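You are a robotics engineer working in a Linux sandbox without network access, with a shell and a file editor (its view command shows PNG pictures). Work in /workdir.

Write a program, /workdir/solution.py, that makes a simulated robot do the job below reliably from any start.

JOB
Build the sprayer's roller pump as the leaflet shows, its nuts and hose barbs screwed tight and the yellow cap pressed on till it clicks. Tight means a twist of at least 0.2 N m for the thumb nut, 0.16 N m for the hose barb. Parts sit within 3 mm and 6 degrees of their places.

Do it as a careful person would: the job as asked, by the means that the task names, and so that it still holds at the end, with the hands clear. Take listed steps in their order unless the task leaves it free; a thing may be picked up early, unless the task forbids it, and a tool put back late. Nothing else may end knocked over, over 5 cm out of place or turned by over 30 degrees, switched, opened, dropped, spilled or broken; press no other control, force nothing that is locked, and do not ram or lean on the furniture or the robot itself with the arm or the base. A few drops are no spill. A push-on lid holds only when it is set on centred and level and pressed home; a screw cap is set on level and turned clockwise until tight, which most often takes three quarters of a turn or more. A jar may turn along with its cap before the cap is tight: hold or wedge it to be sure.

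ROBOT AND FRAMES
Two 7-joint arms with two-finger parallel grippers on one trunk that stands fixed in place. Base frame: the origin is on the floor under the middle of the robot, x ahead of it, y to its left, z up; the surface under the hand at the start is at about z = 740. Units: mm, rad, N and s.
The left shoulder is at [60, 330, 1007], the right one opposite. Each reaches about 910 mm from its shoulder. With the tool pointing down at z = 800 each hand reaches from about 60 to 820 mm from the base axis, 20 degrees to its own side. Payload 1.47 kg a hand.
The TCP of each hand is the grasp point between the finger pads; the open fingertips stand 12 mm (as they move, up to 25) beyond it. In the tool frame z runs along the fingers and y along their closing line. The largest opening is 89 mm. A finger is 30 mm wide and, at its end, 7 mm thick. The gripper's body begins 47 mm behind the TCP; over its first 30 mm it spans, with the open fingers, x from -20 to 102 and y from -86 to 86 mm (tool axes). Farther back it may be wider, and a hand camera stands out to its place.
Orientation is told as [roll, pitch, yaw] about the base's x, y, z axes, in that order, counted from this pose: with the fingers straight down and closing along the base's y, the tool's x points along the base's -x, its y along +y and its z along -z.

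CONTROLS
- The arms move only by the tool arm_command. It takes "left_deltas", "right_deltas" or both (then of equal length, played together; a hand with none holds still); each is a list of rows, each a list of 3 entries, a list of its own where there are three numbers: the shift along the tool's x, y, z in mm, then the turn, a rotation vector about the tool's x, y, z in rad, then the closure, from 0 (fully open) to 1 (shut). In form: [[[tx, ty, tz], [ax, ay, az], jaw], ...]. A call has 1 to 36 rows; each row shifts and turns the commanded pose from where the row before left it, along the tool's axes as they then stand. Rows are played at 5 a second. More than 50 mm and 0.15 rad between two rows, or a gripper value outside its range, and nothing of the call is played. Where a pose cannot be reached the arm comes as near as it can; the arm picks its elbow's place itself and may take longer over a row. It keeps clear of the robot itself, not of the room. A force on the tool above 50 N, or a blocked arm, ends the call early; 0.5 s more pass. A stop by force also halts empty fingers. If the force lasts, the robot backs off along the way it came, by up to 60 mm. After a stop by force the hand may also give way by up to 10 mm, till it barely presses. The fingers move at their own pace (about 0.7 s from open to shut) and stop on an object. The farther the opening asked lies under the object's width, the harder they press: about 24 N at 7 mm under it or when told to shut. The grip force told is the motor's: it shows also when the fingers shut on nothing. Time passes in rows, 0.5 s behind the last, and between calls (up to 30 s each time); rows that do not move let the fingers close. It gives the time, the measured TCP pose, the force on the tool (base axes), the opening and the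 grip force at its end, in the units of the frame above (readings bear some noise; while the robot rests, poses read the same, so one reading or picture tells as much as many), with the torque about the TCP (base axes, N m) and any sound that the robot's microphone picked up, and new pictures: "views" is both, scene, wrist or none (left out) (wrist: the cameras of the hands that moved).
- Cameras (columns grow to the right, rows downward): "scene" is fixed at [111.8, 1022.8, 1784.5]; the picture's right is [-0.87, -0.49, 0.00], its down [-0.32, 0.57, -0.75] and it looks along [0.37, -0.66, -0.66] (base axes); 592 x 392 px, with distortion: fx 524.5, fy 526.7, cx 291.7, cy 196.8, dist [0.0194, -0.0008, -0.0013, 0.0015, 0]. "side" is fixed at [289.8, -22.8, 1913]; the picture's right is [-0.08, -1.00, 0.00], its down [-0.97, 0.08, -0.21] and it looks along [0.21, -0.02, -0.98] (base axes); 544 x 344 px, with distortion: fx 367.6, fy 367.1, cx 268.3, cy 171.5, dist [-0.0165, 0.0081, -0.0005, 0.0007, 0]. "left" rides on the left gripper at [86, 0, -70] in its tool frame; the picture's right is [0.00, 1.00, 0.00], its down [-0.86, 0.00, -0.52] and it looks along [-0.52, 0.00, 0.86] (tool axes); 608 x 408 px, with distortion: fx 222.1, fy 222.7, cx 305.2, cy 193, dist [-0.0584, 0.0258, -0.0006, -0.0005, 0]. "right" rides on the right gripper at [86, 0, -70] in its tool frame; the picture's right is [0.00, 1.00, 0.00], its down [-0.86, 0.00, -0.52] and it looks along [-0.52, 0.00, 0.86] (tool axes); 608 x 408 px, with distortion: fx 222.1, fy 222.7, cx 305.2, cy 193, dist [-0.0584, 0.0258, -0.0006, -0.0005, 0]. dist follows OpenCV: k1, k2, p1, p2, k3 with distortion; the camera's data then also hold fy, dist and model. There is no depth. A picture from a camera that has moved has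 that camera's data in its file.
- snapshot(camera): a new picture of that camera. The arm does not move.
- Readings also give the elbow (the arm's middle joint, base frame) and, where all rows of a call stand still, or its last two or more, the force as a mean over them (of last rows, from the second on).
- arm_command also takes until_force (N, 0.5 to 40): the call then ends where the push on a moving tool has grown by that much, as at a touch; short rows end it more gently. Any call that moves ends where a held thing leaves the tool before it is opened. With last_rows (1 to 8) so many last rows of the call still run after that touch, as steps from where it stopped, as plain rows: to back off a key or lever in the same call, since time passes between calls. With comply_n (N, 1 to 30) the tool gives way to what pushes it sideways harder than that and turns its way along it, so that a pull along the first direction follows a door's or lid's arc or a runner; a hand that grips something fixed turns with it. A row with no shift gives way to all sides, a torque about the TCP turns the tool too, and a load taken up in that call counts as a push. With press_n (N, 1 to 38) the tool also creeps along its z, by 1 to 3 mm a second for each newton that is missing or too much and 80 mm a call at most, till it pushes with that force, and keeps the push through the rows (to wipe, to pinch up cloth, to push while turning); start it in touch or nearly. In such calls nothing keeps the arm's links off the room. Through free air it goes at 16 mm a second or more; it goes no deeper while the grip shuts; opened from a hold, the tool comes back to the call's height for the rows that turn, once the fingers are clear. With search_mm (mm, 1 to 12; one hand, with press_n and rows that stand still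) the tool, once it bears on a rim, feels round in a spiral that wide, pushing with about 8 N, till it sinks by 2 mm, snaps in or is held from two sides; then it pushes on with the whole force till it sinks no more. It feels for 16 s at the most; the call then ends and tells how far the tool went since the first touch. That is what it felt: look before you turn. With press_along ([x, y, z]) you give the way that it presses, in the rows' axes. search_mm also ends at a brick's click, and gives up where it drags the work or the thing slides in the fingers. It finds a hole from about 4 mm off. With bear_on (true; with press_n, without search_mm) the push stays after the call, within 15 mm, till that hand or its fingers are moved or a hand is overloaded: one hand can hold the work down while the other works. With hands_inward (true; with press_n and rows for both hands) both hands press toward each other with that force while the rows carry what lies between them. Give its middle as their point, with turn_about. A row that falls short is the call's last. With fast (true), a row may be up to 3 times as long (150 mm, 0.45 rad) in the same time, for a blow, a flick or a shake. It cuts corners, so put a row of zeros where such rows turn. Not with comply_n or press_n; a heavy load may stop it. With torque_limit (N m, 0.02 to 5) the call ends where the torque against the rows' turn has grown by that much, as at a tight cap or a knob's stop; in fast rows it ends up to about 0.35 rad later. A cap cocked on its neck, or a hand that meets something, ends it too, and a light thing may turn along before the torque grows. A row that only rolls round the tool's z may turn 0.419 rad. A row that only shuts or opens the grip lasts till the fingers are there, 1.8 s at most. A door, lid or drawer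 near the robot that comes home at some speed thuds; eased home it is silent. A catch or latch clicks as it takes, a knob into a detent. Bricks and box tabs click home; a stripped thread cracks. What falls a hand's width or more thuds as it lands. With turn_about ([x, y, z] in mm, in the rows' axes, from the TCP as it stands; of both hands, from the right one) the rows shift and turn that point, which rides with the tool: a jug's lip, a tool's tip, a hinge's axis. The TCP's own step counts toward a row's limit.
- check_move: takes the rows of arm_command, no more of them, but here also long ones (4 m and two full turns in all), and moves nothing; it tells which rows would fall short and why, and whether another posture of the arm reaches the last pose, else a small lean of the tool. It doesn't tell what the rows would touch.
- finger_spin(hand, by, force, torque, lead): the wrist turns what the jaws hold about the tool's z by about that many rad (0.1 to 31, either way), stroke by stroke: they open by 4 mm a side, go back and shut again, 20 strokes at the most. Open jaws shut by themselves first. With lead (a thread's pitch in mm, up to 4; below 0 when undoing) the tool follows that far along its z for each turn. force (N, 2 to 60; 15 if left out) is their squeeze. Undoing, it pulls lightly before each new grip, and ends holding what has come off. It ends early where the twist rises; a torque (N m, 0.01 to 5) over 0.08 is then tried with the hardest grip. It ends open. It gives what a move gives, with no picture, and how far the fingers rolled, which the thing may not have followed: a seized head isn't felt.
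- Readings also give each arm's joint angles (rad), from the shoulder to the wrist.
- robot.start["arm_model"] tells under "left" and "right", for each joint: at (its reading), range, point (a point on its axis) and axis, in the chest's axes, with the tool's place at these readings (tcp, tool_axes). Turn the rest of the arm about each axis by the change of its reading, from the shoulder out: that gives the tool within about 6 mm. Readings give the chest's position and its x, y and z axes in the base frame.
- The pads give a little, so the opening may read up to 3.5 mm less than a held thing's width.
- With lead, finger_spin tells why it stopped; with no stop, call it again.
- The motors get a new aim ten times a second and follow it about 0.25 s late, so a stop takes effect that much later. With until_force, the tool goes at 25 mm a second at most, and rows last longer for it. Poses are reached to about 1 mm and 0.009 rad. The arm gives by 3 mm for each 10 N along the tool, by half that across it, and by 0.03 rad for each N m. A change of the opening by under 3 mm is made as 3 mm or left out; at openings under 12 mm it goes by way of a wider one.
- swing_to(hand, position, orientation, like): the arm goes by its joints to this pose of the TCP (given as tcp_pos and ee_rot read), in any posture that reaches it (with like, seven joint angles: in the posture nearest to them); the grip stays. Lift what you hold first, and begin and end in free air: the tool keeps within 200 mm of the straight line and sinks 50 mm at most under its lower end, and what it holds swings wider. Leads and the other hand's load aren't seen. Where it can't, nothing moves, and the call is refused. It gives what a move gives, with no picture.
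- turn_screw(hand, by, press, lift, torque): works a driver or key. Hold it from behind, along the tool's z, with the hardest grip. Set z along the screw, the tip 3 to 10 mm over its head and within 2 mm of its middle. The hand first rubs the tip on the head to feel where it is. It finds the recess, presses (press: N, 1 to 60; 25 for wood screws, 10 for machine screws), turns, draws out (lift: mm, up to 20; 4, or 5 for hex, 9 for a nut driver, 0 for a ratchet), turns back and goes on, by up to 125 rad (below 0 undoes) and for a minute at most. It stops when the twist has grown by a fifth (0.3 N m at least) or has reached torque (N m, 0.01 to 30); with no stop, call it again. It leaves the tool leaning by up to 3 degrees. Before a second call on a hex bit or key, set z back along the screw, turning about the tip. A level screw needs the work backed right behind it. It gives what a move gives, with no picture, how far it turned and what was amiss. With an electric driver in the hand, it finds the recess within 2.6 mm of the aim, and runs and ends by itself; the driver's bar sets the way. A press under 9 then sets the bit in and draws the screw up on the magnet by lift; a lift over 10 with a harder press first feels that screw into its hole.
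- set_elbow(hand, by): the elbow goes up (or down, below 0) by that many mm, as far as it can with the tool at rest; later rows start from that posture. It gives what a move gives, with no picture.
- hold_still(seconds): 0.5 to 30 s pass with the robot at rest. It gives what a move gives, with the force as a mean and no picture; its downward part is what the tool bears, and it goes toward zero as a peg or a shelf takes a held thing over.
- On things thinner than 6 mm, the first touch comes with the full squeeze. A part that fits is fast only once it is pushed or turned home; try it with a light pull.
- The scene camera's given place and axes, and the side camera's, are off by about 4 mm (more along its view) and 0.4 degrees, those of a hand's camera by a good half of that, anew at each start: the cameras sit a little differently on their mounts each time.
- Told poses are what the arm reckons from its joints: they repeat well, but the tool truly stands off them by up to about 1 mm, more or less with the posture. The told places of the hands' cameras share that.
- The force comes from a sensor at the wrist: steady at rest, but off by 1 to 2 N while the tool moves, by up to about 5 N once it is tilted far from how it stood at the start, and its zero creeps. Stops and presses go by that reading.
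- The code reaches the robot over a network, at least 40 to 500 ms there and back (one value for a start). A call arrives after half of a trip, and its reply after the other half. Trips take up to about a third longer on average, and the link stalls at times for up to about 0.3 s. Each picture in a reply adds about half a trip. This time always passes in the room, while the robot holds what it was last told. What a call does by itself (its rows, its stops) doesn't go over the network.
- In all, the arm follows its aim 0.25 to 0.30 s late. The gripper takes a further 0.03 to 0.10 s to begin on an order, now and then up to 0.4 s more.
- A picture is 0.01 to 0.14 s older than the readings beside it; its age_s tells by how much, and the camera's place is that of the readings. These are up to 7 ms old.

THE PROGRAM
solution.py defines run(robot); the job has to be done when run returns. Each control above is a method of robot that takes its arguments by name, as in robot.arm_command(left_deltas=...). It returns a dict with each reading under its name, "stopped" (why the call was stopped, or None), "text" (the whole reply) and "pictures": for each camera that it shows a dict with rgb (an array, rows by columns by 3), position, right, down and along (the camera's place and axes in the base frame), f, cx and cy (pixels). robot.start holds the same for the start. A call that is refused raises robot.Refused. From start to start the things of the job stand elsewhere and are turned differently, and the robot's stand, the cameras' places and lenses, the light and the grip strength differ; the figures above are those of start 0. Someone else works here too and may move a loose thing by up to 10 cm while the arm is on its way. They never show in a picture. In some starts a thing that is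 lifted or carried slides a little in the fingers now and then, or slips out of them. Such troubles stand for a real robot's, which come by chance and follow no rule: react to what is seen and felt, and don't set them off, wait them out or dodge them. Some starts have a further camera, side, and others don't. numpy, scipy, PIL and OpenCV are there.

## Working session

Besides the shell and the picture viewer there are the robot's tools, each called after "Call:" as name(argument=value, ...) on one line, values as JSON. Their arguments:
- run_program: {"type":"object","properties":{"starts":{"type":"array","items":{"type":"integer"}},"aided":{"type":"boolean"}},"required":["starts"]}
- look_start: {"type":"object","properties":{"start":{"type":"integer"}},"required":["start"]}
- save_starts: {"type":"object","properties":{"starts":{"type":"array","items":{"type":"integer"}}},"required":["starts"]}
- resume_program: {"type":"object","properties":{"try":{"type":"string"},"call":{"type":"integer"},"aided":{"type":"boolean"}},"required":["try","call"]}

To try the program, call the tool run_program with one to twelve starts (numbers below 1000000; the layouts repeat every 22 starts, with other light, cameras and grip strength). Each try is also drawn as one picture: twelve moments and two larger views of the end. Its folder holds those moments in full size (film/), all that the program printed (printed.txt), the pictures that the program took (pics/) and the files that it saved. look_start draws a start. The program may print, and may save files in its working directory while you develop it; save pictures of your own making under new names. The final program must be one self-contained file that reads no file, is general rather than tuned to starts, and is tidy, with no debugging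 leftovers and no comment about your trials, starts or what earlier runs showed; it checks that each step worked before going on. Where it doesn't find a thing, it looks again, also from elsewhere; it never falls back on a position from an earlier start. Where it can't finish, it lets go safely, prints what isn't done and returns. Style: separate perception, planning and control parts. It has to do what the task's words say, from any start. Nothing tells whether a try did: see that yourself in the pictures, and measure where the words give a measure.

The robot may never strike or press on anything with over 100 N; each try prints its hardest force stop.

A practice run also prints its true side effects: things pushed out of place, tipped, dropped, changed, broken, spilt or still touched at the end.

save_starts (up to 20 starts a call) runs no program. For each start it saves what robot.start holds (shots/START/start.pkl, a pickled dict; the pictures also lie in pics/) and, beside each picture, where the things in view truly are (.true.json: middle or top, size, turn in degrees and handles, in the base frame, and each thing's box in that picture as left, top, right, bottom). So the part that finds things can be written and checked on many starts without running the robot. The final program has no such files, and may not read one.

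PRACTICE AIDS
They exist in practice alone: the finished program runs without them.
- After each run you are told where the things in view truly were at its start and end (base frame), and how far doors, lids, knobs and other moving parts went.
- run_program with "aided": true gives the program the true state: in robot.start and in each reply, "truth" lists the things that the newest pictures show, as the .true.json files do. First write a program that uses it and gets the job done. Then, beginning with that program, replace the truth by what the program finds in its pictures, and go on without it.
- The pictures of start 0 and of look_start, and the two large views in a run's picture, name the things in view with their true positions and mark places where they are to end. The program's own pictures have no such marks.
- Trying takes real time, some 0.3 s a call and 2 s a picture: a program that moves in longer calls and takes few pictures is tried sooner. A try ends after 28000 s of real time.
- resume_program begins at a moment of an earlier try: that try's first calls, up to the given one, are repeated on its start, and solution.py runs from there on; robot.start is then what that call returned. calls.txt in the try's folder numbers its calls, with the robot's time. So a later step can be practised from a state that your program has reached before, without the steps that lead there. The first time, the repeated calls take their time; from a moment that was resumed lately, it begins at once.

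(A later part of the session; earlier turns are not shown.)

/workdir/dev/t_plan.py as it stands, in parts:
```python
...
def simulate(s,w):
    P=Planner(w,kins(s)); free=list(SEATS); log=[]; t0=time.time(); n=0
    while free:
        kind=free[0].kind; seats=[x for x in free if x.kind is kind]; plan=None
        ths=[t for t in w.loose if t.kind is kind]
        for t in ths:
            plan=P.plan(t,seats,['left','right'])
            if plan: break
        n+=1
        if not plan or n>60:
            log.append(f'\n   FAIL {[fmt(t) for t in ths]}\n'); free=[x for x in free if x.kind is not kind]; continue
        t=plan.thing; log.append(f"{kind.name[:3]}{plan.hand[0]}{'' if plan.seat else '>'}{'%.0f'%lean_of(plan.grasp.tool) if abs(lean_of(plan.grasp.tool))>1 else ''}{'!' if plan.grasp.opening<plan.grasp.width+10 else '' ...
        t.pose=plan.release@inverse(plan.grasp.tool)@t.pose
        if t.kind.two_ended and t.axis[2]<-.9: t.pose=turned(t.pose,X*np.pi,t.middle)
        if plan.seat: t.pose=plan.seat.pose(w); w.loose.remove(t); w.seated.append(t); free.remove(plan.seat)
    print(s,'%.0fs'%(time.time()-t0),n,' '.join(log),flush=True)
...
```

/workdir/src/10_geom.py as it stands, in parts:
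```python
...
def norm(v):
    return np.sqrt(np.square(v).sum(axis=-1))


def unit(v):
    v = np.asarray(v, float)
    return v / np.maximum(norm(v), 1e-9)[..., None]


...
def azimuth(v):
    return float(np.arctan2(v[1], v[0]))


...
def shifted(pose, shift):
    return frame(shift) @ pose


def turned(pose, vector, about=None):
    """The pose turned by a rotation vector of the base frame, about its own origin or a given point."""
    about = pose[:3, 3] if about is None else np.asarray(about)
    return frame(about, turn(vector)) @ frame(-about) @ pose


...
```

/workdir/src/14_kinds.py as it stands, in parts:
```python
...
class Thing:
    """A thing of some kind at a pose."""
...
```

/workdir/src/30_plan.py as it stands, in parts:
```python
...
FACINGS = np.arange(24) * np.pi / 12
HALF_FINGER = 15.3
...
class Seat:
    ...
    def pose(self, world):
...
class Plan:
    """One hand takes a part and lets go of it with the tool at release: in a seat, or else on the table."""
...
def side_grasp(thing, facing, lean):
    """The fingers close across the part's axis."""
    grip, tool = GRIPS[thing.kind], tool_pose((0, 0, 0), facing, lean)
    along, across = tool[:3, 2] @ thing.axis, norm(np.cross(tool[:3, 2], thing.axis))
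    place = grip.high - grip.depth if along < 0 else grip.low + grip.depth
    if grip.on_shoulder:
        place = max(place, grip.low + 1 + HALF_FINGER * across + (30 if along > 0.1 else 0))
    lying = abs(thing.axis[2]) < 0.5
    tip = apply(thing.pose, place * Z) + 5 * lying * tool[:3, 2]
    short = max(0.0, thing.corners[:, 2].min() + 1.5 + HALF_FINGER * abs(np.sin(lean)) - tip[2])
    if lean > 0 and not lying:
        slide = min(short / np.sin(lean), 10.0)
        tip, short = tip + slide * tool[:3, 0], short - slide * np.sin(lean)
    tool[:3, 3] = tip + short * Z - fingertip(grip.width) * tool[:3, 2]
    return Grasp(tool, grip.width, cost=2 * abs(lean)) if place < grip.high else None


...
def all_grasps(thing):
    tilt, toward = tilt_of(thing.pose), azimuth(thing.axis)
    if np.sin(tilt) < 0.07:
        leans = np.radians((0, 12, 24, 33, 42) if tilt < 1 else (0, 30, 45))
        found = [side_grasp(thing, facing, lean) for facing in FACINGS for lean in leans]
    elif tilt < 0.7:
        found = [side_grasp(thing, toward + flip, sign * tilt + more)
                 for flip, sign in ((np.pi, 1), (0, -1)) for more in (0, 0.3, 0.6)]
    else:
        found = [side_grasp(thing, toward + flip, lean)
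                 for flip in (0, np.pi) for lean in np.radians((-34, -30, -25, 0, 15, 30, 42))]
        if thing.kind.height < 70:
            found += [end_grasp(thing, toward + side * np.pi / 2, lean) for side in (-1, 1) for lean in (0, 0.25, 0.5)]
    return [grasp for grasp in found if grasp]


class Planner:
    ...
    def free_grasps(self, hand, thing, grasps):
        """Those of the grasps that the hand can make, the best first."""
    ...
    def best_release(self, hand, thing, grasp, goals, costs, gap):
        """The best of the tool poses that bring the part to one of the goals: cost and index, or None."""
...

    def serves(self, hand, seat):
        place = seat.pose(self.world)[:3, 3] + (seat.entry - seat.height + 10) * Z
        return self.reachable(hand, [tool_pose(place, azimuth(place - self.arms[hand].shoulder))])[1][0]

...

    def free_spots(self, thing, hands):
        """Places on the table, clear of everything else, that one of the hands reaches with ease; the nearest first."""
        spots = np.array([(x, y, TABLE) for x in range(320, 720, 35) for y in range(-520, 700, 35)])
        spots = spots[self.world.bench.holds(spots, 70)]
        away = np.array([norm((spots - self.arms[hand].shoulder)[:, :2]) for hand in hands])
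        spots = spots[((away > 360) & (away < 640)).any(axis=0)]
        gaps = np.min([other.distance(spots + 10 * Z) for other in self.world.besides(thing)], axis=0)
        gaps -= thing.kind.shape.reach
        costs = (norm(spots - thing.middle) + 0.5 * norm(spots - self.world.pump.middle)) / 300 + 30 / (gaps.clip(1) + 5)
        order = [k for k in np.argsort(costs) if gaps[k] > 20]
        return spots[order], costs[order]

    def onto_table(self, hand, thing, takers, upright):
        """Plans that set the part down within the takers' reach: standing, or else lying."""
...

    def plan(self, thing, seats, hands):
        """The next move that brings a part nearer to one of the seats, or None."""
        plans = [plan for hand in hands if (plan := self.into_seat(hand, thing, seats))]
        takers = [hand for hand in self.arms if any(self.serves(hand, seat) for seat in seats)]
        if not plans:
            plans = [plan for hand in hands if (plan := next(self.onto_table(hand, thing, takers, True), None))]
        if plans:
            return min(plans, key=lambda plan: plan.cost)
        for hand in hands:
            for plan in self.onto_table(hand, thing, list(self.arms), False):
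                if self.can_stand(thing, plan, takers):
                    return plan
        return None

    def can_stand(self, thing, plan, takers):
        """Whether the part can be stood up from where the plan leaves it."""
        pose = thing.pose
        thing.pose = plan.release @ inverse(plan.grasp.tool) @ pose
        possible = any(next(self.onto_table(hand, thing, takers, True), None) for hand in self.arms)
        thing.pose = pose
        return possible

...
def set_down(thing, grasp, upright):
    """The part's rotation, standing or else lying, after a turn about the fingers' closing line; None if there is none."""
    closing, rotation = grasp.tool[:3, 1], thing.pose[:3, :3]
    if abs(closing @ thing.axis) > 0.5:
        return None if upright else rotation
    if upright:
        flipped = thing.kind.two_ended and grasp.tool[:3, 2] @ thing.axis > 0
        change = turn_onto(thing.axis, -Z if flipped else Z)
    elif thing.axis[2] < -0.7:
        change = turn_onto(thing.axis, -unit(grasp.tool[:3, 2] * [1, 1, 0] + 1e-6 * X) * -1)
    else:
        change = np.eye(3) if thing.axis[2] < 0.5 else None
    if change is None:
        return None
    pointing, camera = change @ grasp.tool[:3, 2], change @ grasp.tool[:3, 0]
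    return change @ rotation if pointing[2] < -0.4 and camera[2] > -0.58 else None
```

```bash
cd /workdir && python - <<'EOF'
p='src/30_plan.py'; s=open(p).read()
s=s.replace('''    if grip.on_shoulder:
        place = max(place, grip.low + 1 + HALF_FINGER * across + (30 if along > 0.1 else 0))
''','''    if grip.on_shoulder:
        back = HALF_FINGER * across if along < 0 else HALF_FINGER * (1 + along) / max(across, 0.1)
        place = max(grip.high - grip.depth, grip.low + 1 + back)
''')
s=s.replace("if place < grip.high else None","if place < grip.high + 4 else None")
s=s.replace("for lean in (0, 0.25, 0.5)]","\n                      for lean in (0, 0.25, 0.5, 0.7)]").replace("for side in (-1, 1) \n","for side in (-1, 1)\n")
a=s.index("    def serves("); b=s.index("    def free_spots")
s=s[:a]+'''    def seat_release(self, hand, thing, grasp, seat):
        period = thing.kind.period if thing.kind is not BARB else 0
        spins = np.arange(0, 2 * np.pi - 0.01, period) if period else FACINGS
        above = shifted(seat.pose(self.world), (seat.release - seat.height) * Z)
        return self.best_release(hand, thing, grasp, [turned(above, Z * spin) for spin in spins], 0, 3.5)

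    def serves(self, hand, seat):
        """Whether the hand could put a part into the seat."""
        thing = Thing(seat.kind, seat.pose(self.world))
        facing = azimuth(thing.middle - self.arms[hand].shoulder)
        return self.seat_release(hand, thing, side_grasp(thing, facing, 0), seat) is not None

    def into_seat(self, hand, thing, seats):
        """A plan that takes the part along its axis and puts it straight into one of the seats."""
        grasps = [grasp for grasp in all_grasps(thing) if grasp.tool[:3, 2] @ thing.axis < -0.995]
        for grasp in itertools.islice(self.free_grasps(hand, thing, grasps), 5):
            for seat in seats:
                best = self.seat_release(hand, thing, grasp, seat)
                if best:
                    return Plan(hand, thing, grasp, best[2], grasp.cost + best[0], seat)
        return None

'''+s[b:]
a=s.index("    def plan(self"); b=s.index("    def can_stand")
s=s[:a]+'''    def plan(self, things, seats, last_hand):
        """The next move that brings one of the parts nearer to one of the seats, or None."""
        hands = sorted(self.arms, key=lambda hand: hand != last_hand)
        served = {hand: list(itertools.islice((seat for seat in seats if self.serves(hand, seat)), 2))
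                  for hand in hands}
        takers = [hand for hand in hands if served[hand]]
        for hand in hands:
            nearest = sorted(things, key=lambda thing: norm(thing.middle - self.arms[hand].shoulder))
            plans = (self.into_seat(hand, thing, served[hand]) for thing in nearest if served[hand])
            if plan := next((plan for plan in plans if plan), None):
                return plan
        for thing in things if takers else []:
            plans = [plan for hand in hands if (plan := next(self.onto_table(hand, thing, takers, True), None))]
            if plans:
                return min(plans, key=lambda plan: plan.cost)
        for thing, hand in itertools.product(things if takers else [], hands):
            for plan in self.onto_table(hand, thing, hands, False):
                if self.can_stand(thing, plan, takers):
                    return plan
        return None

'''+s[b:]
s=s.replace("-unit(grasp.tool[:3, 2] * [1, 1, 0] + 1e-6 * X) * -1)","-unit(grasp.tool[:3, 2] * [1, 1, 0] + 1e-6 * X))")
open(p,'w').write(s)
p='dev/t_plan.py'; s=open(p).read()
s=s.replace('''        for t in ths:
            plan=P.plan(t,seats,['left','right'])
            if plan: break
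''','''        plan=P.plan(ths,seats,hand); hand=plan.hand if plan else hand
''').replace("n=0\n","n=0; hand='left'\n").replace("n>60","n>45")
open(p,'w').write(s)
EOF
python dev/t_plan.py "[0,3,5,6,8]" > /tmp/o1 2>&1 & python dev/t_plan.py "[10,14,15,19,21]"; wait; cat /tmp/o1
```

```text
10 17s 25 rotl25(1.8) roll(1.5) roll(1.7) roll(1.6) rolr(1.7) rolr(1.4) roll>24(6.9) roll(1.7) rolr>12(6.3) rolr(1.5) rolr>12(6.1) rolr(1.6) endl(0.7) thur(0.6) thur(0.7) thur(0.9) thur>(5.7) thul(0.6) 
   FAIL ['seal(889.8,258.9,740.0)']
 beal(1.6) hosr>(5.1) hosr>-34(7.1) hosr(0.9) 
   FAIL ['hose b(712.2,-25.5,755.7 tilt 97)']
 capl(1.8)
14 12s 26 rotl(0.5) roll(1.4) roll(1.7) roll(1.7) rolr(1.7) rolr(1.5) rolr(1.4) rolr(1.5) rolr>12(5.9) roll(1.4) endl(0.8) thul(0.6) thur(0.6) thur>12(6.1) thul(0.6) thur>(5.4) thul(0.6) seal(1.4) beal(1.4) hosr>-34(7.0) hosr(0.9) hosr>14(8.0) hosl>-34(8.9) hosl(0.8) capr>24(7.3) capl(1.0)
15 14s 24 rotl(0.5) roll(1.4) roll(1.8) rolr(1.5) rolr(1.7) rolr(1.4) rolr(1.4) rolr>12(5.3) rolr(1.5) rolr>12(5.6) rolr(1.6) endl(0.8) thul(0.6) thur(0.6) thur(0.6) thur>24(6.1) thur(0.6) seal(1.6) beal(1.4) hosr>14(8.1) hosr>-34(6.9) hosr(0.9) 
   FAIL ['hose b(758.9,37.6,755.9 tilt 97)']
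 capl(1.1)
19 12s 25 rotl(0.5) roll(1.5) roll(1.8) roll(1.5) roll(1.5) rolr(1.5) rolr(1.4) rolr(1.5) roll>24(6.7) roll(1.4) endl(0.7) thul(0.6) thul(0.6) thur(0.7) 
   FAIL ['thumb (765.4,-225.9,739.9)']
 seal>24(6.2) seal(1.3) beal(1.4) hosr>15(5.7) hosr>-34(7.1) hosr(0.9) hosr>15(6.0) hosl>-34(6.8) hosl(0.8) capl(1.1)
21 17s 28 rotl>12(6.1) rotl(0.5) roll(1.4) roll(1.7) rolr(1.5) rolr(1.7) rolr(1.4) rolr(1.5) rolr>12(5.4) rolr(1.5) rolr>24(6.1) rolr(1.6) endl(0.8) thul(1.1) thur(0.7) thur>24(6.1) thur(0.5) thul>12(6.0) thur(0.6) sear>12(5.6) sear(1.3) beal(1.6) hosr>-34(6.4) hosr(0.8) hosr>(5.2) hosr>-34(7.8) hosl(0.8) capl(0.9)
0 15s 26 rotl>12(6.2) rotl(0.5) roll(1.4) roll(1.7) rolr(1.5) rolr(1.8) rolr(1.5) roll>12(5.9) roll(1.7) rolr>12(6.1) rolr(1.5) rolr>-25(7.2) rolr(1.6) endl(0.7) thul(0.6) thur(0.7) thur(0.6) thur>24(6.4) thur(0.6) seal(1.4) beal(1.4) hosr>15(6.4) hosl>-34(6.9) hosl(0.8) 
   FAIL ['hose b(690.7,-50.2,756.7 tilt 98)']
 capl(1.1)
3 14s 23 rotl-25(1.6) roll(1.4) roll(1.7) rolr(1.5) rolr(1.8) rolr(1.4) rolr(1.4) roll>12(6.0) roll(1.5) rolr>42(8.6) rolr(1.6) endl(0.7) thul(0.6) thur(0.6) thur(0.5) thur(0.6) seal(1.4) beal(1.4) hosl>-34(7.2) hosl(0.8) hosr>-34(7.0) hosr(0.9) capr(1.0)
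5 13s 25 rotl>-7(5.7) rotl(0.5) roll(1.4) roll(1.6) roll(1.8) rolr(1.7) rolr(1.4) rolr(1.4) rolr(1.6) roll>12(5.7) roll(1.4) endl(0.7) thul(0.6) thul(0.6) thur>12(5.5) thur(0.6) thur>24(7.2) thul(0.6) seal(1.3) beal(1.7) hosr>-34(7.1) hosr(0.9) hosr>-34(7.5) hosl(0.8) capl(1.0)
6 18s 31 rotl(0.5) roll(1.6) roll(1.7) roll(1.8) roll>12(5.7) roll(1.5) rolr>(5.3) roll(1.4) rolr>12(6.2) roll(1.6) rolr>12(6.3) roll(1.6) rolr>(5.4) roll(1.4) endl(0.8) thur>(5.1) thul(0.6) thur>(5.5) thul(0.6) thur>12(6.0) thul(0.6) thur>(5.2) thul(0.6) seal>24(6.0) seal(1.3) beal>42!(10.6) beal(1.4) hosl>-34(6.7) hosl(0.7) 
   FAIL ['hose b(707.2,220.4,756.8 tilt 98)']
 capl(1.0)
8 11s 28 rotl(0.5) roll(1.6) roll(1.6) roll(1.6) roll(1.5) roll(1.5) rolr>(5.2) roll(1.6) rolr>12(6.0) roll(1.6) rolr>42(8.1) roll(1.4) endl(0.7) thul(1.1) thul(0.7) thur>(5.1) thul(0.6) thur>24(7.1) thul(0.5) seal(1.7) beal>24(6.3) beal(1.4) hosr>-34(6.9) hosl(0.8) hosl>15(6.2) hosl>-34(6.7) hosl(0.8) capl(1.6)
```

```bash
cd /workdir && ls -la src dev && wc -l src/*.py && cat src/00_head.py src/10_geom.py
```

```text
dev:
total 64
drwxr-xr-x 2 agent agent 4096 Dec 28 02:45 .
drwxr-xr-x 9 agent agent 4096 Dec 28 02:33 ..
-rw-r--r-- 1 agent agent 2167 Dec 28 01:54 base0.py
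-rwxr-xr-x 1 agent agent  171 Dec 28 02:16 build.sh
-rw-r--r-- 1 agent agent 2304 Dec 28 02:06 collect.py
-rw-r--r-- 1 agent agent 2387 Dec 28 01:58 kin0.py
-rw-r--r-- 1 agent agent 1995 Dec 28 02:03 m_grip.py
-rw-r--r-- 1 agent agent 1648 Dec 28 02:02 m_parts.py
-rw-r--r-- 1 agent agent 2123 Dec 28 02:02 m_parts2.py
-rw-r--r-- 1 agent agent 1070 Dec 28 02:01 m_pump.py
-rw-r--r-- 1 agent agent 2599 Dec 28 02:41 off.py
-rw-r--r-- 1 agent agent  948 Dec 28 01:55 sh.py
-rw-r--r-- 1 agent agent 2310 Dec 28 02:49 t_plan.py
-rw-r--r-- 1 agent agent 1860 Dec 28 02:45 t_world.py
-rw-r--r-- 1 agent agent  238 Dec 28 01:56 truth.py
-rw-r--r-- 1 agent agent 3821 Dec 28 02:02 vis0.py

src:
total 84
drwxr-xr-x 2 agent agent  4096 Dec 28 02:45 .
drwxr-xr-x 9 agent agent  4096 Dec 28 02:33 ..
-rw-r--r-- 1 agent agent   538 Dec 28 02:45 00_head.py
-rw-r--r-- 1 agent agent 11025 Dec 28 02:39 10_geom.py
-rw-r--r-- 1 agent agent  7448 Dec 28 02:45 12_parts.py
-rw-r--r-- 1 agent agent  5008 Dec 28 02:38 14_kinds.py
-rw-r--r-- 1 agent agent 19137 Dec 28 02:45 20_view.py
-rw-r--r-- 1 agent agent  3638 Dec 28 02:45 25_world.py
-rw-r--r-- 1 agent agent 16861 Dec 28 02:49 30_plan.py
   16 src/00_head.py
  265 src/10_geom.py
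  138 src/12_parts.py
   95 src/14_kinds.py
  370 src/20_view.py
   69 src/25_world.py
  332 src/30_plan.py
 1285 total
"""Builds the roller pump of the leaflet with a two-armed robot.

The file has four parts: geometry (poses and the shapes of the parts), perception, planning and control.
The job itself, step by step as in the leaflet, stands at the end.
Lengths are in mm, angles in rad, forces in N; poses are 4x4 matrices in the base frame.
"""
import functools
import itertools
from dataclasses import dataclass

import cv2
import numpy as np
from scipy import ndimage
from scipy.linalg import block_diag
from scipy.spatial.transform import Rotation

# ======================================================================================================================
# Geometry
# ======================================================================================================================

X, Y, Z = np.eye(3)
TABLE = 740.0
SKIN = 0.25
TOOL_DOWN = np.diag([-1.0, 1.0, -1.0])


def norm(v):
    return np.sqrt(np.square(v).sum(axis=-1))


def unit(v):
    v = np.asarray(v, float)
    return v / np.maximum(norm(v), 1e-9)[..., None]


def wrap(angle, period=2 * np.pi):
    return (angle + period / 2) % period - period / 2


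def turn(vector):
    return cv2.Rodrigues(np.asarray(vector, float))[0]


def turn_of(rotation):
    return Rotation.from_matrix(rotation).as_rotvec()


def turn_onto(a, b):
    """The shortest rotation that takes the direction a to b."""
    axis = np.cross(a, b)
    if norm(axis) < 1e-9:
        axis = np.cross(a, X if abs(a[0]) < 0.9 else Y)
    return turn(unit(axis) * np.arctan2(norm(np.cross(a, b)), np.dot(a, b)))


def heading(angle):
    return np.array([np.cos(angle), np.sin(angle), 0.0])


def azimuth(v):
    return float(np.arctan2(v[1], v[0]))


def frame(position=(0, 0, 0), rotation=None):
    pose = np.eye(4)
    pose[:3, 3] = position
    if rotation is not None:
        pose[:3, :3] = rotation
    return pose


def inverse(pose):
    return frame(-pose[:3, :3].T @ pose[:3, 3], pose[:3, :3].T)


def apply(pose, points):
    return np.asarray(points) @ pose[:3, :3].T + pose[:3, 3]


def shifted(pose, shift):
    return frame(shift) @ pose


def turned(pose, vector, about=None):
    """The pose turned by a rotation vector of the base frame, about its own origin or a given point."""
    about = pose[:3, 3] if about is None else np.asarray(about)
    return frame(about, turn(vector)) @ frame(-about) @ pose


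def tilt_of(pose):
    return float(np.arccos(np.clip(pose[2, 2], -1, 1)))


def ring(radius, z, count, centre=(0, 0), phase=0.0):
    angles = phase + np.arange(count) * 2 * np.pi / count
    return np.column_stack([centre[0] + radius * np.cos(angles), centre[1] + radius * np.sin(angles),
                            np.full(count, float(z))])


def circle_edge(radius, z, centre=(0, 0)):
    """Points and tangents along a circle."""
    count = int(np.clip(10 * radius ** 0.5, 12, 80))
    return ring(radius, z, count, centre), ring(1, 0, count, phase=np.pi / 2)


def line_edge(a, b):
    """Points and tangents along a straight edge, without its ends."""
    count = int(np.clip(1.6 * norm(b - a) ** 0.5, 2, 20))
    share = (np.arange(count) + 1) / (count + 1)
    return a + np.outer(share, b - a), np.tile(unit(b - a), (count, 1))


def extruded(flat, z, z0, z1):
    """Signed distance to a solid between two heights, from the signed distance to its ground plan."""
    along = np.maximum(z0 - z, z - z1)
    return np.minimum(np.maximum(flat, along), 0) + np.hypot(np.maximum(flat, 0), np.maximum(along, 0))


def between_planes(starts, ways, normals, offsets):
    """The stretch of each ray that lies within a set of planes, apart from its very start."""
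    rates = ways @ normals.T
    rates[rates == 0] = 1e-9
    lengths = (offsets - SKIN - starts @ normals.T) / rates
    return np.where(rates < 0, lengths, 1.5).max(axis=1), np.where(rates > 0, lengths, 1e6).min(axis=1)


def within_circle(starts, ways, centre, radius):
    """The stretch of each ray that lies over a circle of the ground plan; empty if it passes by."""
    starts, ways = starts[:, :2] - centre, ways[:, :2]
    speed = np.sum(ways ** 2, axis=1) + 1e-12
    nearest = -np.sum(starts * ways, axis=1) / speed
    half = np.sqrt(np.maximum(nearest ** 2 - (np.sum(starts ** 2, axis=1) - radius ** 2) / speed, 0))
    return nearest - half, nearest + half


class Tube:
    """A cylinder along z, with a bore that may lie off its axis."""

    def __init__(self, radius, z0, z1, bore=0.0, centre=(0, 0), bore_centre=None, chamfer=0.0, plain=False):
        self.radius, self.z0, self.z1, self.bore, self.chamfer, self.plain = radius, z0, z1, bore, chamfer, plain
        self.centre = np.array(centre, float)
        self.bore_centre = self.centre if bore_centre is None else np.array(bore_centre, float)

    def distance(self, p):
        flat = np.hypot(p[..., 0] - self.centre[0], p[..., 1] - self.centre[1]) - self.radius
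        if self.bore:
            inner = np.hypot(p[..., 0] - self.bore_centre[0], p[..., 1] - self.bore_centre[1])
            flat = np.maximum(flat, self.bore - inner)
        return extruded(flat, p[..., 2], self.z0, self.z1)

    def stretch(self, starts, ways):
        enter, leave = between_planes(starts, ways, np.array([Z, -Z]), np.array([self.z1, -self.z0]))
        near, far = within_circle(starts, ways, self.centre, self.radius - SKIN)
        return np.maximum(np.maximum(enter, near), 1.5), np.minimum(leave, far)

    def blocks(self, starts, ways):
        enter, leave = self.stretch(starts, ways)
        near, far = within_circle(starts, ways, self.bore_centre, self.bore + SKIN) if self.bore else (1e6, 1e6)
        return (enter < leave) & ((enter < near) | (leave > far))

    def corners(self):
        return np.vstack([ring(self.radius, z, 16, self.centre) for z in (self.z0, self.z1)])

    def edges(self, eye):
        found = []
        if self.plain:
            return found
        for z, inward in ((self.z0, 1), (self.z1, -1)):
            points, tangents = circle_edge(self.radius, z, self.centre)
            if self.chamfer:
                outward = np.cross(tangents, Z)
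                end_seen = (eye[2] - z) * inward < 0
                side_seen = np.sum((eye - points) * outward, axis=1) > 0
                sharp = np.where(side_seen, 0.5 if end_seen else 0.6, 0.6)[:, None]
                points = points + self.chamfer * (inward * (1 - sharp) * Z - sharp * outward)
            found.append((points, tangents))
            if self.bore:
                found.append(circle_edge(self.bore, z, self.bore_centre))
        away = eye[:2] - self.centre
        spread = np.arccos(min(1.0, self.radius / max(norm(away), 1e-6)))
        for side in (-1, 1):
            foot = np.append(self.centre, 0) + self.radius * heading(azimuth(away) + side * spread)
            found.append(line_edge(foot + self.z0 * Z, foot + self.z1 * Z))
        return found


class Prism:
    """A convex ground plan (counter-clockwise), drawn out along z."""

    def __init__(self, plan, z0, z1):
        self.plan, self.z0, self.z1 = np.array(plan, float)[:, :2], z0, z1
        sides = unit(np.roll(self.plan, -1, axis=0) - self.plan)
        self.normals = np.column_stack([sides[:, 1], -sides[:, 0]])
        self.offsets = np.sum(self.normals * self.plan, axis=1)

    def distance(self, p):
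        return extruded((p[..., :2] @ self.normals.T - self.offsets).max(-1), p[..., 2], self.z0, self.z1)

    def blocks(self, starts, ways):
        normals = np.vstack([np.pad(self.normals, ((0, 0), (0, 1))), Z, -Z])
        enter, leave = between_planes(starts, ways, normals, np.append(self.offsets, [self.z1, -self.z0]))
        return enter < leave

    def corners(self):
        return np.vstack([np.column_stack([self.plan, np.full(len(self.plan), z)]) for z in (self.z0, self.z1)])

    def edges(self, eye):
        low, high = np.split(self.corners(), 2)
        found = [line_edge(a, b) for a, b in zip(low, high)]
        return found + [line_edge(a, b) for rim in (low, high) for a, b in zip(rim, np.roll(rim, -1, axis=0))]


def box(x0, x1, y0, y1, z0, z1):
    return Prism([(x0, y0), (x1, y0), (x1, y1), (x0, y1)], z0, z1)


class SlottedDrum(Tube):
    """The rotor's body: a cylinder with round-bottomed slots, the first of them along x."""

    def __init__(self, radius, z0, z1, slots, pitch_radius, half_width):
        super().__init__(radius, z0, z1)
        self.slots, self.pitch_radius, self.half_width = slots, pitch_radius, half_width

    def distance(self, p):
        r = np.hypot(p[..., 0], p[..., 1])
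        angle = wrap(np.arctan2(p[..., 1], p[..., 0]), 2 * np.pi / self.slots)
        slot = np.hypot(np.minimum(r * np.cos(angle) - self.pitch_radius, 0), r * np.sin(angle))
        return extruded(np.maximum(r - self.radius, self.half_width - slot), p[..., 2], self.z0, self.z1)

    def blocks(self, starts, ways):
        enter, leave = self.stretch(starts, ways)
        hit = enter < leave
        lengths = np.linspace(enter[hit], leave[hit], 14, axis=1)[:, 1:-1, None]
        hit[hit] = (self.distance(starts[hit, None] + ways[hit, None] * lengths) < -SKIN).any(axis=1)
        return hit

    def edges(self, eye):
        mouth = np.sqrt(self.radius ** 2 - self.half_width ** 2)
        arc = ring(1, 0, 16)[4:13]
        one = []
        for z in (self.z0, self.z1):
            one.append((arc * self.half_width + [self.pitch_radius, 0, z], np.cross(Z, arc)))
            tooth = heading(np.pi / self.slots)
            one.append((np.array([tooth * self.radius + z * Z]), np.array([np.cross(Z, tooth)])))
        for y in (-self.half_width, self.half_width):
            one.append(line_edge(np.array([mouth, y, self.z0]), np.array([mouth, y, self.z1])))
            one.append(line_edge(np.array([self.pitch_radius, y, self.z1]), np.array([mouth, y, self.z1])))
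        points, tangents = (np.vstack(part) for part in zip(*one))
        turns = [turn(Z * 2 * np.pi * k / self.slots) for k in range(self.slots)]
        return [(points @ r.T, tangents @ r.T) for r in turns]


class Shape:
    """A rigid thing in its own frame: solids, holes drilled into them from above, and circles that show as edges."""

    def __init__(self, solids, marks=(), holes=()):
        self.solids, self.holes = solids, holes
        self.marks = list(marks) + [circle_edge(hole.radius, hole.z1, hole.centre) for hole in holes]
        self.corners = np.vstack([solid.corners() for solid in solids])
        self.middle = (self.corners.min(0) + self.corners.max(0)) / 2
        self.reach = float(norm(self.corners - self.middle).max())

    def distance(self, points):
        distance = np.min([solid.distance(points) for solid in self.solids], axis=0)
        for hole in self.holes:
            inner = np.minimum(hole.radius - norm(points[..., :2] - hole.centre), points[..., 2] - hole.z0)
            distance = np.maximum(distance, inner)
        return distance

    def edges(self, eye):
        parts = [edge for solid in self.solids for edge in solid.edges(eye)] + self.marks
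        return tuple(np.vstack(part) for part in zip(*parts))

    def hides(self, points, eye):
        """Which points (in the shape's frame) lie behind or in this shape, seen from the eye."""
        ways = unit(eye - points)
        ahead = np.maximum(np.sum((self.middle - points) * ways, axis=1), 0)
        near = norm(points + ways * ahead[:, None] - self.middle) < self.reach
        if near.any():
            near[near] = np.any([solid.blocks(points[near], ways[near]) for solid in self.solids], axis=0)
        return near
```

```bash
cd /workdir && cat src/12_parts.py src/14_kinds.py
```

```text
# The pump body stands on the table; x points away from the side that bears the lettering.
BASE_TOP, FLOOR, FACE, STUD_TOP, PORT_TOP = 8.0, 30.6, 75.5, 98.4, 56.1
BORE_RADIUS, BORE_CENTRE = 44.6, (-2.0, 0.0)
STUDS = ring(58.0, 0, 4, phase=np.pi / 4)
PORTS = np.array([[0, 100.0, 0], [0, -100.0, 0]])
SLOTS, SLOT_RADIUS = 8, 32.8
STUB, PLATE_THICKNESS, POCKET_FLOOR, BOSS_TOP = 18.0, 8.0, 5.0, 24.0
THREAD_LENGTH = 11.5

BODY = Shape(
    [box(-78.3, 78.3, -133.3, 133.3, 0, BASE_TOP),
     Tube(67.6, BASE_TOP, FACE, BORE_RADIUS, bore_centre=BORE_CENTRE),
     Tube(60, BASE_TOP, FLOOR, 7.7, plain=True)]
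    + [Tube(3.8, FACE, STUD_TOP, centre=stud[:2]) for stud in STUDS]
    + [Tube(18.5, BASE_TOP, PORT_TOP, 10.3, centre=port[:2]) for port in PORTS]
    + [Tube(14, BASE_TOP, 42, centre=port[:2] * share, plain=True) for port in PORTS for share in (0.75, 1)]
    + [Tube(7, BASE_TOP, 13, centre=(x, y), plain=True) for x in (-66, 66) for y in (-121, 121)],
    [circle_edge(7.7, FLOOR), circle_edge(48.8, FACE), circle_edge(51.2, FACE)])
RACK = Shape([box(-47.5, 47.5, -89.5, 89.5, 0, 15)],
             holes=[Tube(10.1, 4, 15, centre=(25 * i, 22 * j)) for i in (-1, 1) for j in (-3, -1, 1, 3)])
BLOCK = Shape([box(-42.5, 42.5, -42.5, 42.5, 0, 24.3)], holes=[Tube(8.3, 2, 24.3)])

# The leaflet is a tent. Its shape is drawn out along its foot edge; LEAFLET_STANDING sets it on that edge.
LEAFLET_WIDTH = 431.0
LEAFLET = Shape([Prism([(0, 0), (197, 0), (98.5, 292)], -LEAFLET_WIDTH / 2, LEAFLET_WIDTH / 2)])
LEAFLET_STANDING = frame(rotation=turn(X * np.pi / 2))


def fingertip(width):
    """How far the fingertips stand beyond the TCP: they swing on parallel links."""
    return np.sqrt(54.7 ** 2 - (width / 2 - 9.4) ** 2) - 29.6


# The gripper's solids are drawn out along the tool's x; GRIPPER_IN_TOOL takes them to the tool frame.
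GRIPPER_IN_TOOL = frame(rotation=np.column_stack([Y, Z, X]))
CAMERA_IN_TOOL = np.array([86.0, 0.0, -70.0])


@functools.lru_cache(maxsize=None)
def gripper(width):
    """The gripper at an opening in whole mm. The first four solids are the fingers."""
    half, tip = width / 2, fingertip(width)
    pads = [box(*sorted(side * (half + y) for y in (0, thick)), tip - back, tip - front, -15.3, 15.3)
            for thick, front, back in ((7, 0, 12), (13.5, 12, 50)) for side in (-1, 1)]
    link = np.array([(half + 14, tip - 42), (half + 3, tip - 50), (45, -92), (66 + half / 2, tip - 80)])
    links = [Prism(link, -12, 12), Prism(link[::-1] * [-1, 1], -12, 12)]
    body = [box(-55, 55, -85, -47, -24, 30), box(-52, 52, -150, -85, -37, 38), box(-19, 19, -123, -84, -59, -37)]
    camera = [box(-15, 15, -102, -63, 78, 113), box(-8, 8, -130, -85, 38, 78)]
    return Shape(pads + links + body + camera)


@functools.lru_cache(maxsize=None)
def gripper_skin(width):
    """Points on the fingers, and on the rest of the gripper, in the tool frame."""
    skins = []
    for index, solid in enumerate(gripper(width).solids):
        c = solid.corners()
        spacing = 5 if index < 4 else 9
        counts = [int(np.ceil(norm(c[k] - c[0]) / spacing)) + 1 for k in (1, 3, 4)]
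        grid = np.stack(np.meshgrid(*[np.linspace(0, 1, n) for n in counts]), -1).reshape(-1, 3)
        u, v, w = grid[((grid == 0) | (grid == 1)).any(axis=1)].T[..., None]
        flat = (1 - v) * ((1 - u) * c[0] + u * c[1]) + v * ((1 - u) * c[3] + u * c[2])
        skins.append(apply(GRIPPER_IN_TOOL, flat + w * (c[4] - c[0])))
    return np.vstack(skins[:4]), np.vstack(skins[4:])


class Kinematics:
    """An arm's joints. Postures are sought with the elbow straight up, the third joint at zero."""

    FREE = [0, 1, 3, 4, 5, 6]
    LEAST_BEND = 0.72

    def __init__(self, model, chest):
        self.home = np.array(model['at'])
        self.limits = np.array(model['range'])
        self.points = apply(chest, model['point'])
        self.axes = unit(model['axis']) @ chest[:3, :3].T
        self.tool = chest @ frame(model['tcp'], Rotation.from_matrix(np.transpose(model['tool_axes'])).as_matrix())
        self.shoulder = self.points[0]

    def forward(self, angles):
        """Tool poses, joint points and joint axes for rows of joint angles."""
        count = len(angles)
        chain = np.tile(np.eye(4), (count, 1, 1))
        points, axes = np.zeros((count, 7, 3)), np.zeros((count, 7, 3))
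        for i, (point, axis) in enumerate(zip(self.points, self.axes)):
            points[:, i] = chain[:, :3, :3] @ point + chain[:, :3, 3]
            axes[:, i] = chain[:, :3, :3] @ axis
            link = np.tile(np.eye(4), (count, 1, 1))
            link[:, :3, :3] = Rotation.from_rotvec(np.outer(angles[:, i] - self.home[i], axis)).as_matrix()
            link[:, :3, 3] = point - link[:, :3, :3] @ point
            chain = chain @ link
        return chain @ self.tool, points, axes

    def solve(self, poses):
        """Joint angles for tool poses, and which of them are well within the arm's reach."""
        poses = np.asarray(poses).reshape(-1, 4, 4)
        out = poses[:, :3, 3] - 200 * poses[:, :3, 2] - self.shoulder
        bearing = np.arctan2(out[:, 1], out[:, 0])
        angles = np.tile([0, 0.3, 0, 1.8, 0, 1.0, 0], (len(poses), 1))
        angles[:, 0] = bearing * np.sign(self.axes[0, 2])
        tools, _, axes = self.forward(angles)
        across = np.cross(tools[:, :3, 1], poses[:, :3, 1])
        angles[:, 6] = np.arctan2(np.sum(across * axes[:, 6], 1), np.sum(tools[:, :3, 1] * poses[:, :3, 1], 1))
        for _ in range(25):
            tools, points, axes = self.forward(angles)
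            spin = Rotation.from_matrix(poses[:, :3, :3] @ tools[:, :3, :3].transpose(0, 2, 1)).as_rotvec()
            error = np.hstack([(poses[:, :3, 3] - tools[:, :3, 3]) / 300, spin])
            if norm(error).max() < 1e-3:
                break
            lever = np.cross(axes, tools[:, None, :3, 3] - points) / 300
            effect = np.concatenate([lever, axes], axis=2)[:, self.FREE]
            step = np.linalg.solve(effect @ effect.transpose(0, 2, 1) + 5e-4 * np.eye(6), effect @ error[..., None])
            angles[:, self.FREE] += step[..., 0] / np.maximum(1, abs(step).max(axis=1) / 0.4)
        angles[:, 6] = wrap(angles[:, 6])
        within = ((angles > self.limits[:, 0] + 0.15) & (angles < self.limits[:, 1] - 0.15)).all(axis=1)
        return angles, within & (norm(error) < 4e-3) & (angles[:, 3] > self.LEAST_BEND) & (angles[:, 5] > 0.15)

    def reaches(self, pose):
        return bool(self.solve(pose)[1].all())

    def within_reach(self, pose):
        """The pose, moved toward or away from the shoulder as far as it takes for the arm to reach it."""
        inward = unit((self.shoulder - pose[:3, 3]) * [1, 1, 0])
        steps = sorted(range(-100, 400, 10), key=abs)
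        poses = [pose] if self.reaches(pose) else [shifted(pose, step * inward) for step in steps]
        return poses[int(self.solve(poses)[1].argmax())]

    def balls(self, angles):
        """Centres of balls, 50 mm in radius, that cover wrist and forearm."""
        tools, points, axes = self.forward(np.atleast_2d(angles))
        elbow, wrist = points[:, 3], points[:, 5]
        neck = [tools[:, :3, 3] - back * tools[:, :3, 2] for back in (175, 210, 245)]
        forearm = [wrist + share * (elbow - wrist) + side * 45 * axes[:, 5]
                   for share in (0, 0.2, 0.4, 0.7) for side in (-1, 1)]
        return np.stack(neck + forearm + [(neck[2] + wrist) / 2], axis=1)




class Kind:
    """A kind of thing: its shape and colour, and the tilts at which it can rest on a level top.

    period is the turn about its axis after which it looks the same, 0 for a round thing.
    levels are the heights at which other things can rest on it.
    spots are (colour, points, weight): the points show in that colour, or do not if the weight is below 0.
    """

    def __init__(self, name, count, shape, colour, tilts=(0,), period=0.0, levels=(), two_ended=False):
        self.name, self.count, self.shape, self.colour = name, count, shape, colour
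        self.tilts, self.period, self.levels, self.two_ended = np.radians(tilts), period, levels, two_ended
        self.height = float(shape.corners[:, 2].max())
        self.spots = self.skin_spots()

    def rests(self, tilt):
        """Rotations in which the thing can rest at a tilt."""
        step = min(0.3, 9 / self.shape.reach)
        spins = np.linspace(0, self.period, int(np.ceil(self.period / step)) or 1, endpoint=False)
        if tilt % np.pi == 0:
            return [turn(Z * spin) @ turn(Y * tilt) for spin in spins]
        yaws = np.arange(0, np.pi if self.two_ended else 2 * np.pi, np.pi / 12)
        return [turn(Z * yaw) @ turn(Y * tilt) @ turn(Z * spin)
                for yaw in yaws for spin in (spins if self.shape.reach > 50 else [0])]

    def skin_spots(self):
        """The thing's colour is to show just under its skin, and not a little way outside it."""
        depth = float(np.clip(self.shape.reach / 20, 1.5, 3))
        low, high = self.shape.corners.min(0) - 4 * depth, self.shape.corners.max(0) + 4 * depth
        points = np.random.default_rng(0).uniform(low, high, (6000, 3))
        distance = self.shape.distance(points) / depth
        count = int(np.clip(2.5 * self.shape.reach, 50, 150))
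        return [(self.colour, points[(distance < -0.7) & (distance > -2)][:count], 1.5),
                (self.colour, points[(distance > 1.5) & (distance < 3) & (points[:, 2] > 0)][:count], -0.6)]


PUMP = Kind('pump body', 1, BODY, 'red', period=np.pi, levels=(BASE_TOP,))
PUMP.spots = [('red', np.vstack([ring(14.5, PORT_TOP, 8, port) for port in PORTS]), 0.5),
              ('pale', ring(59, FACE, 24), 0.5),
              ('table', box(-72, 72, -127, 127, 0, 4).corners(), -0.3),
              ('table', box(-84, 84, -139, 139, 0, 4).corners(), 0.3)]
ROLLER_RACK = Kind('rack', 1, RACK, 'wood', period=np.pi, levels=(4.0, 15.0))
ROTOR_BLOCK = Kind('block', 1, BLOCK, 'wood', period=np.pi / 2, levels=(6.3, 24.3))
ROTOR = Kind('rotor', 1, Shape([SlottedDrum(41.5, STUB, 61.6, SLOTS, SLOT_RADIUS, 10.0), Tube(7.5, 0, 111, chamfer=1.5)]),
             'brown', tilts=(0, 25, 90), period=2 * np.pi / SLOTS)
ROLLER = Kind('roller', SLOTS, Shape([Tube(9.5, 0, 44, chamfer=1.2)]), 'pale', tilts=(0, 90), two_ended=True)
PLATE = Kind('end plate', 1,
             Shape([Tube(67.5, 0, PLATE_THICKNESS, 17.7), Tube(23.6, PLATE_THICKNESS - 1, BOSS_TOP, 17.7),
                    Tube(20, 0, POCKET_FLOOR, 8.0, plain=True)],
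                   [circle_edge(8.0, POCKET_FLOOR)] + [circle_edge(4.6, PLATE_THICKNESS, stud) for stud in STUDS]),
             'pale', period=np.pi / 2)
NUT = Kind('thumb nut', len(STUDS), Shape([Tube(7.8, 0, 11.5, 4.0), Tube(12.7, 11, 23, 4.0)]), 'yellow',
           tilts=(0, 90, 180))
SEAL = Kind('seal', 1, Shape([Tube(17.3, 0, 8, 7.6)]), 'dark', two_ended=True)
BEARING = Kind('bearing', 1,
               Shape([Tube(17.5, 0, 11, 7.6)], [circle_edge(r, z) for r in (10.6, 14.7) for z in (0, 11)]),
               'shiny', two_ended=True)
BARB = Kind('hose barb', len(PORTS),
            Shape([Tube(9.2, 0, 12), Prism(ring(15.4, 0, 6, phase=np.pi / 6), 11.4, 24.6), Tube(9.4, 24, 52)]),
            'dark', tilts=(0, 97.4), period=np.pi / 3)
CAP = Kind('cap', 1, Shape([Tube(12.2, 0, 21.5)]), 'yellow', tilts=(0, 90))
NUT.spots.append(('yellow', ring(1, NUT.height, 3), -0.4))
CAP.spots.append(('yellow', ring(1, CAP.height, 3), 0.6))
ROTOR.spots[0] = ('brown', np.vstack([ring(r, z, SLOTS, phase=np.pi / SLOTS) for r in (18, 28, 38) for z in (22, 58)]), 1.0)
ROTOR.spots.append(('grey', np.vstack([ring(3, z, 3) for z in (85, 97, 108)]), 1.0))
PLATE.spots.append(('pale', STUDS + 0.7 * PLATE_THICKNESS * Z, -0.4))
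TENT = Kind('leaflet', 1, LEAFLET, 'pale')
PARTS = (ROTOR, PLATE, ROLLER, NUT, CAP, BEARING, BARB, SEAL)


class Thing:
    """A thing of some kind at a pose."""

    def __init__(self, kind, pose):
        self.kind, self.pose = kind, pose

    @property
    def middle(self):
        return apply(self.pose, self.kind.shape.middle)

    @property
    def axis(self):
        return self.pose[:3, 2]

    @property
    def corners(self):
        return apply(self.pose, self.kind.shape.corners)

    def distance(self, points):
        return self.kind.shape.distance(apply(inverse(self.pose), points))

    def hides(self, points, eye):
        back = inverse(self.pose)
        return self.kind.shape.hides(apply(back, points), apply(back, eye))
```

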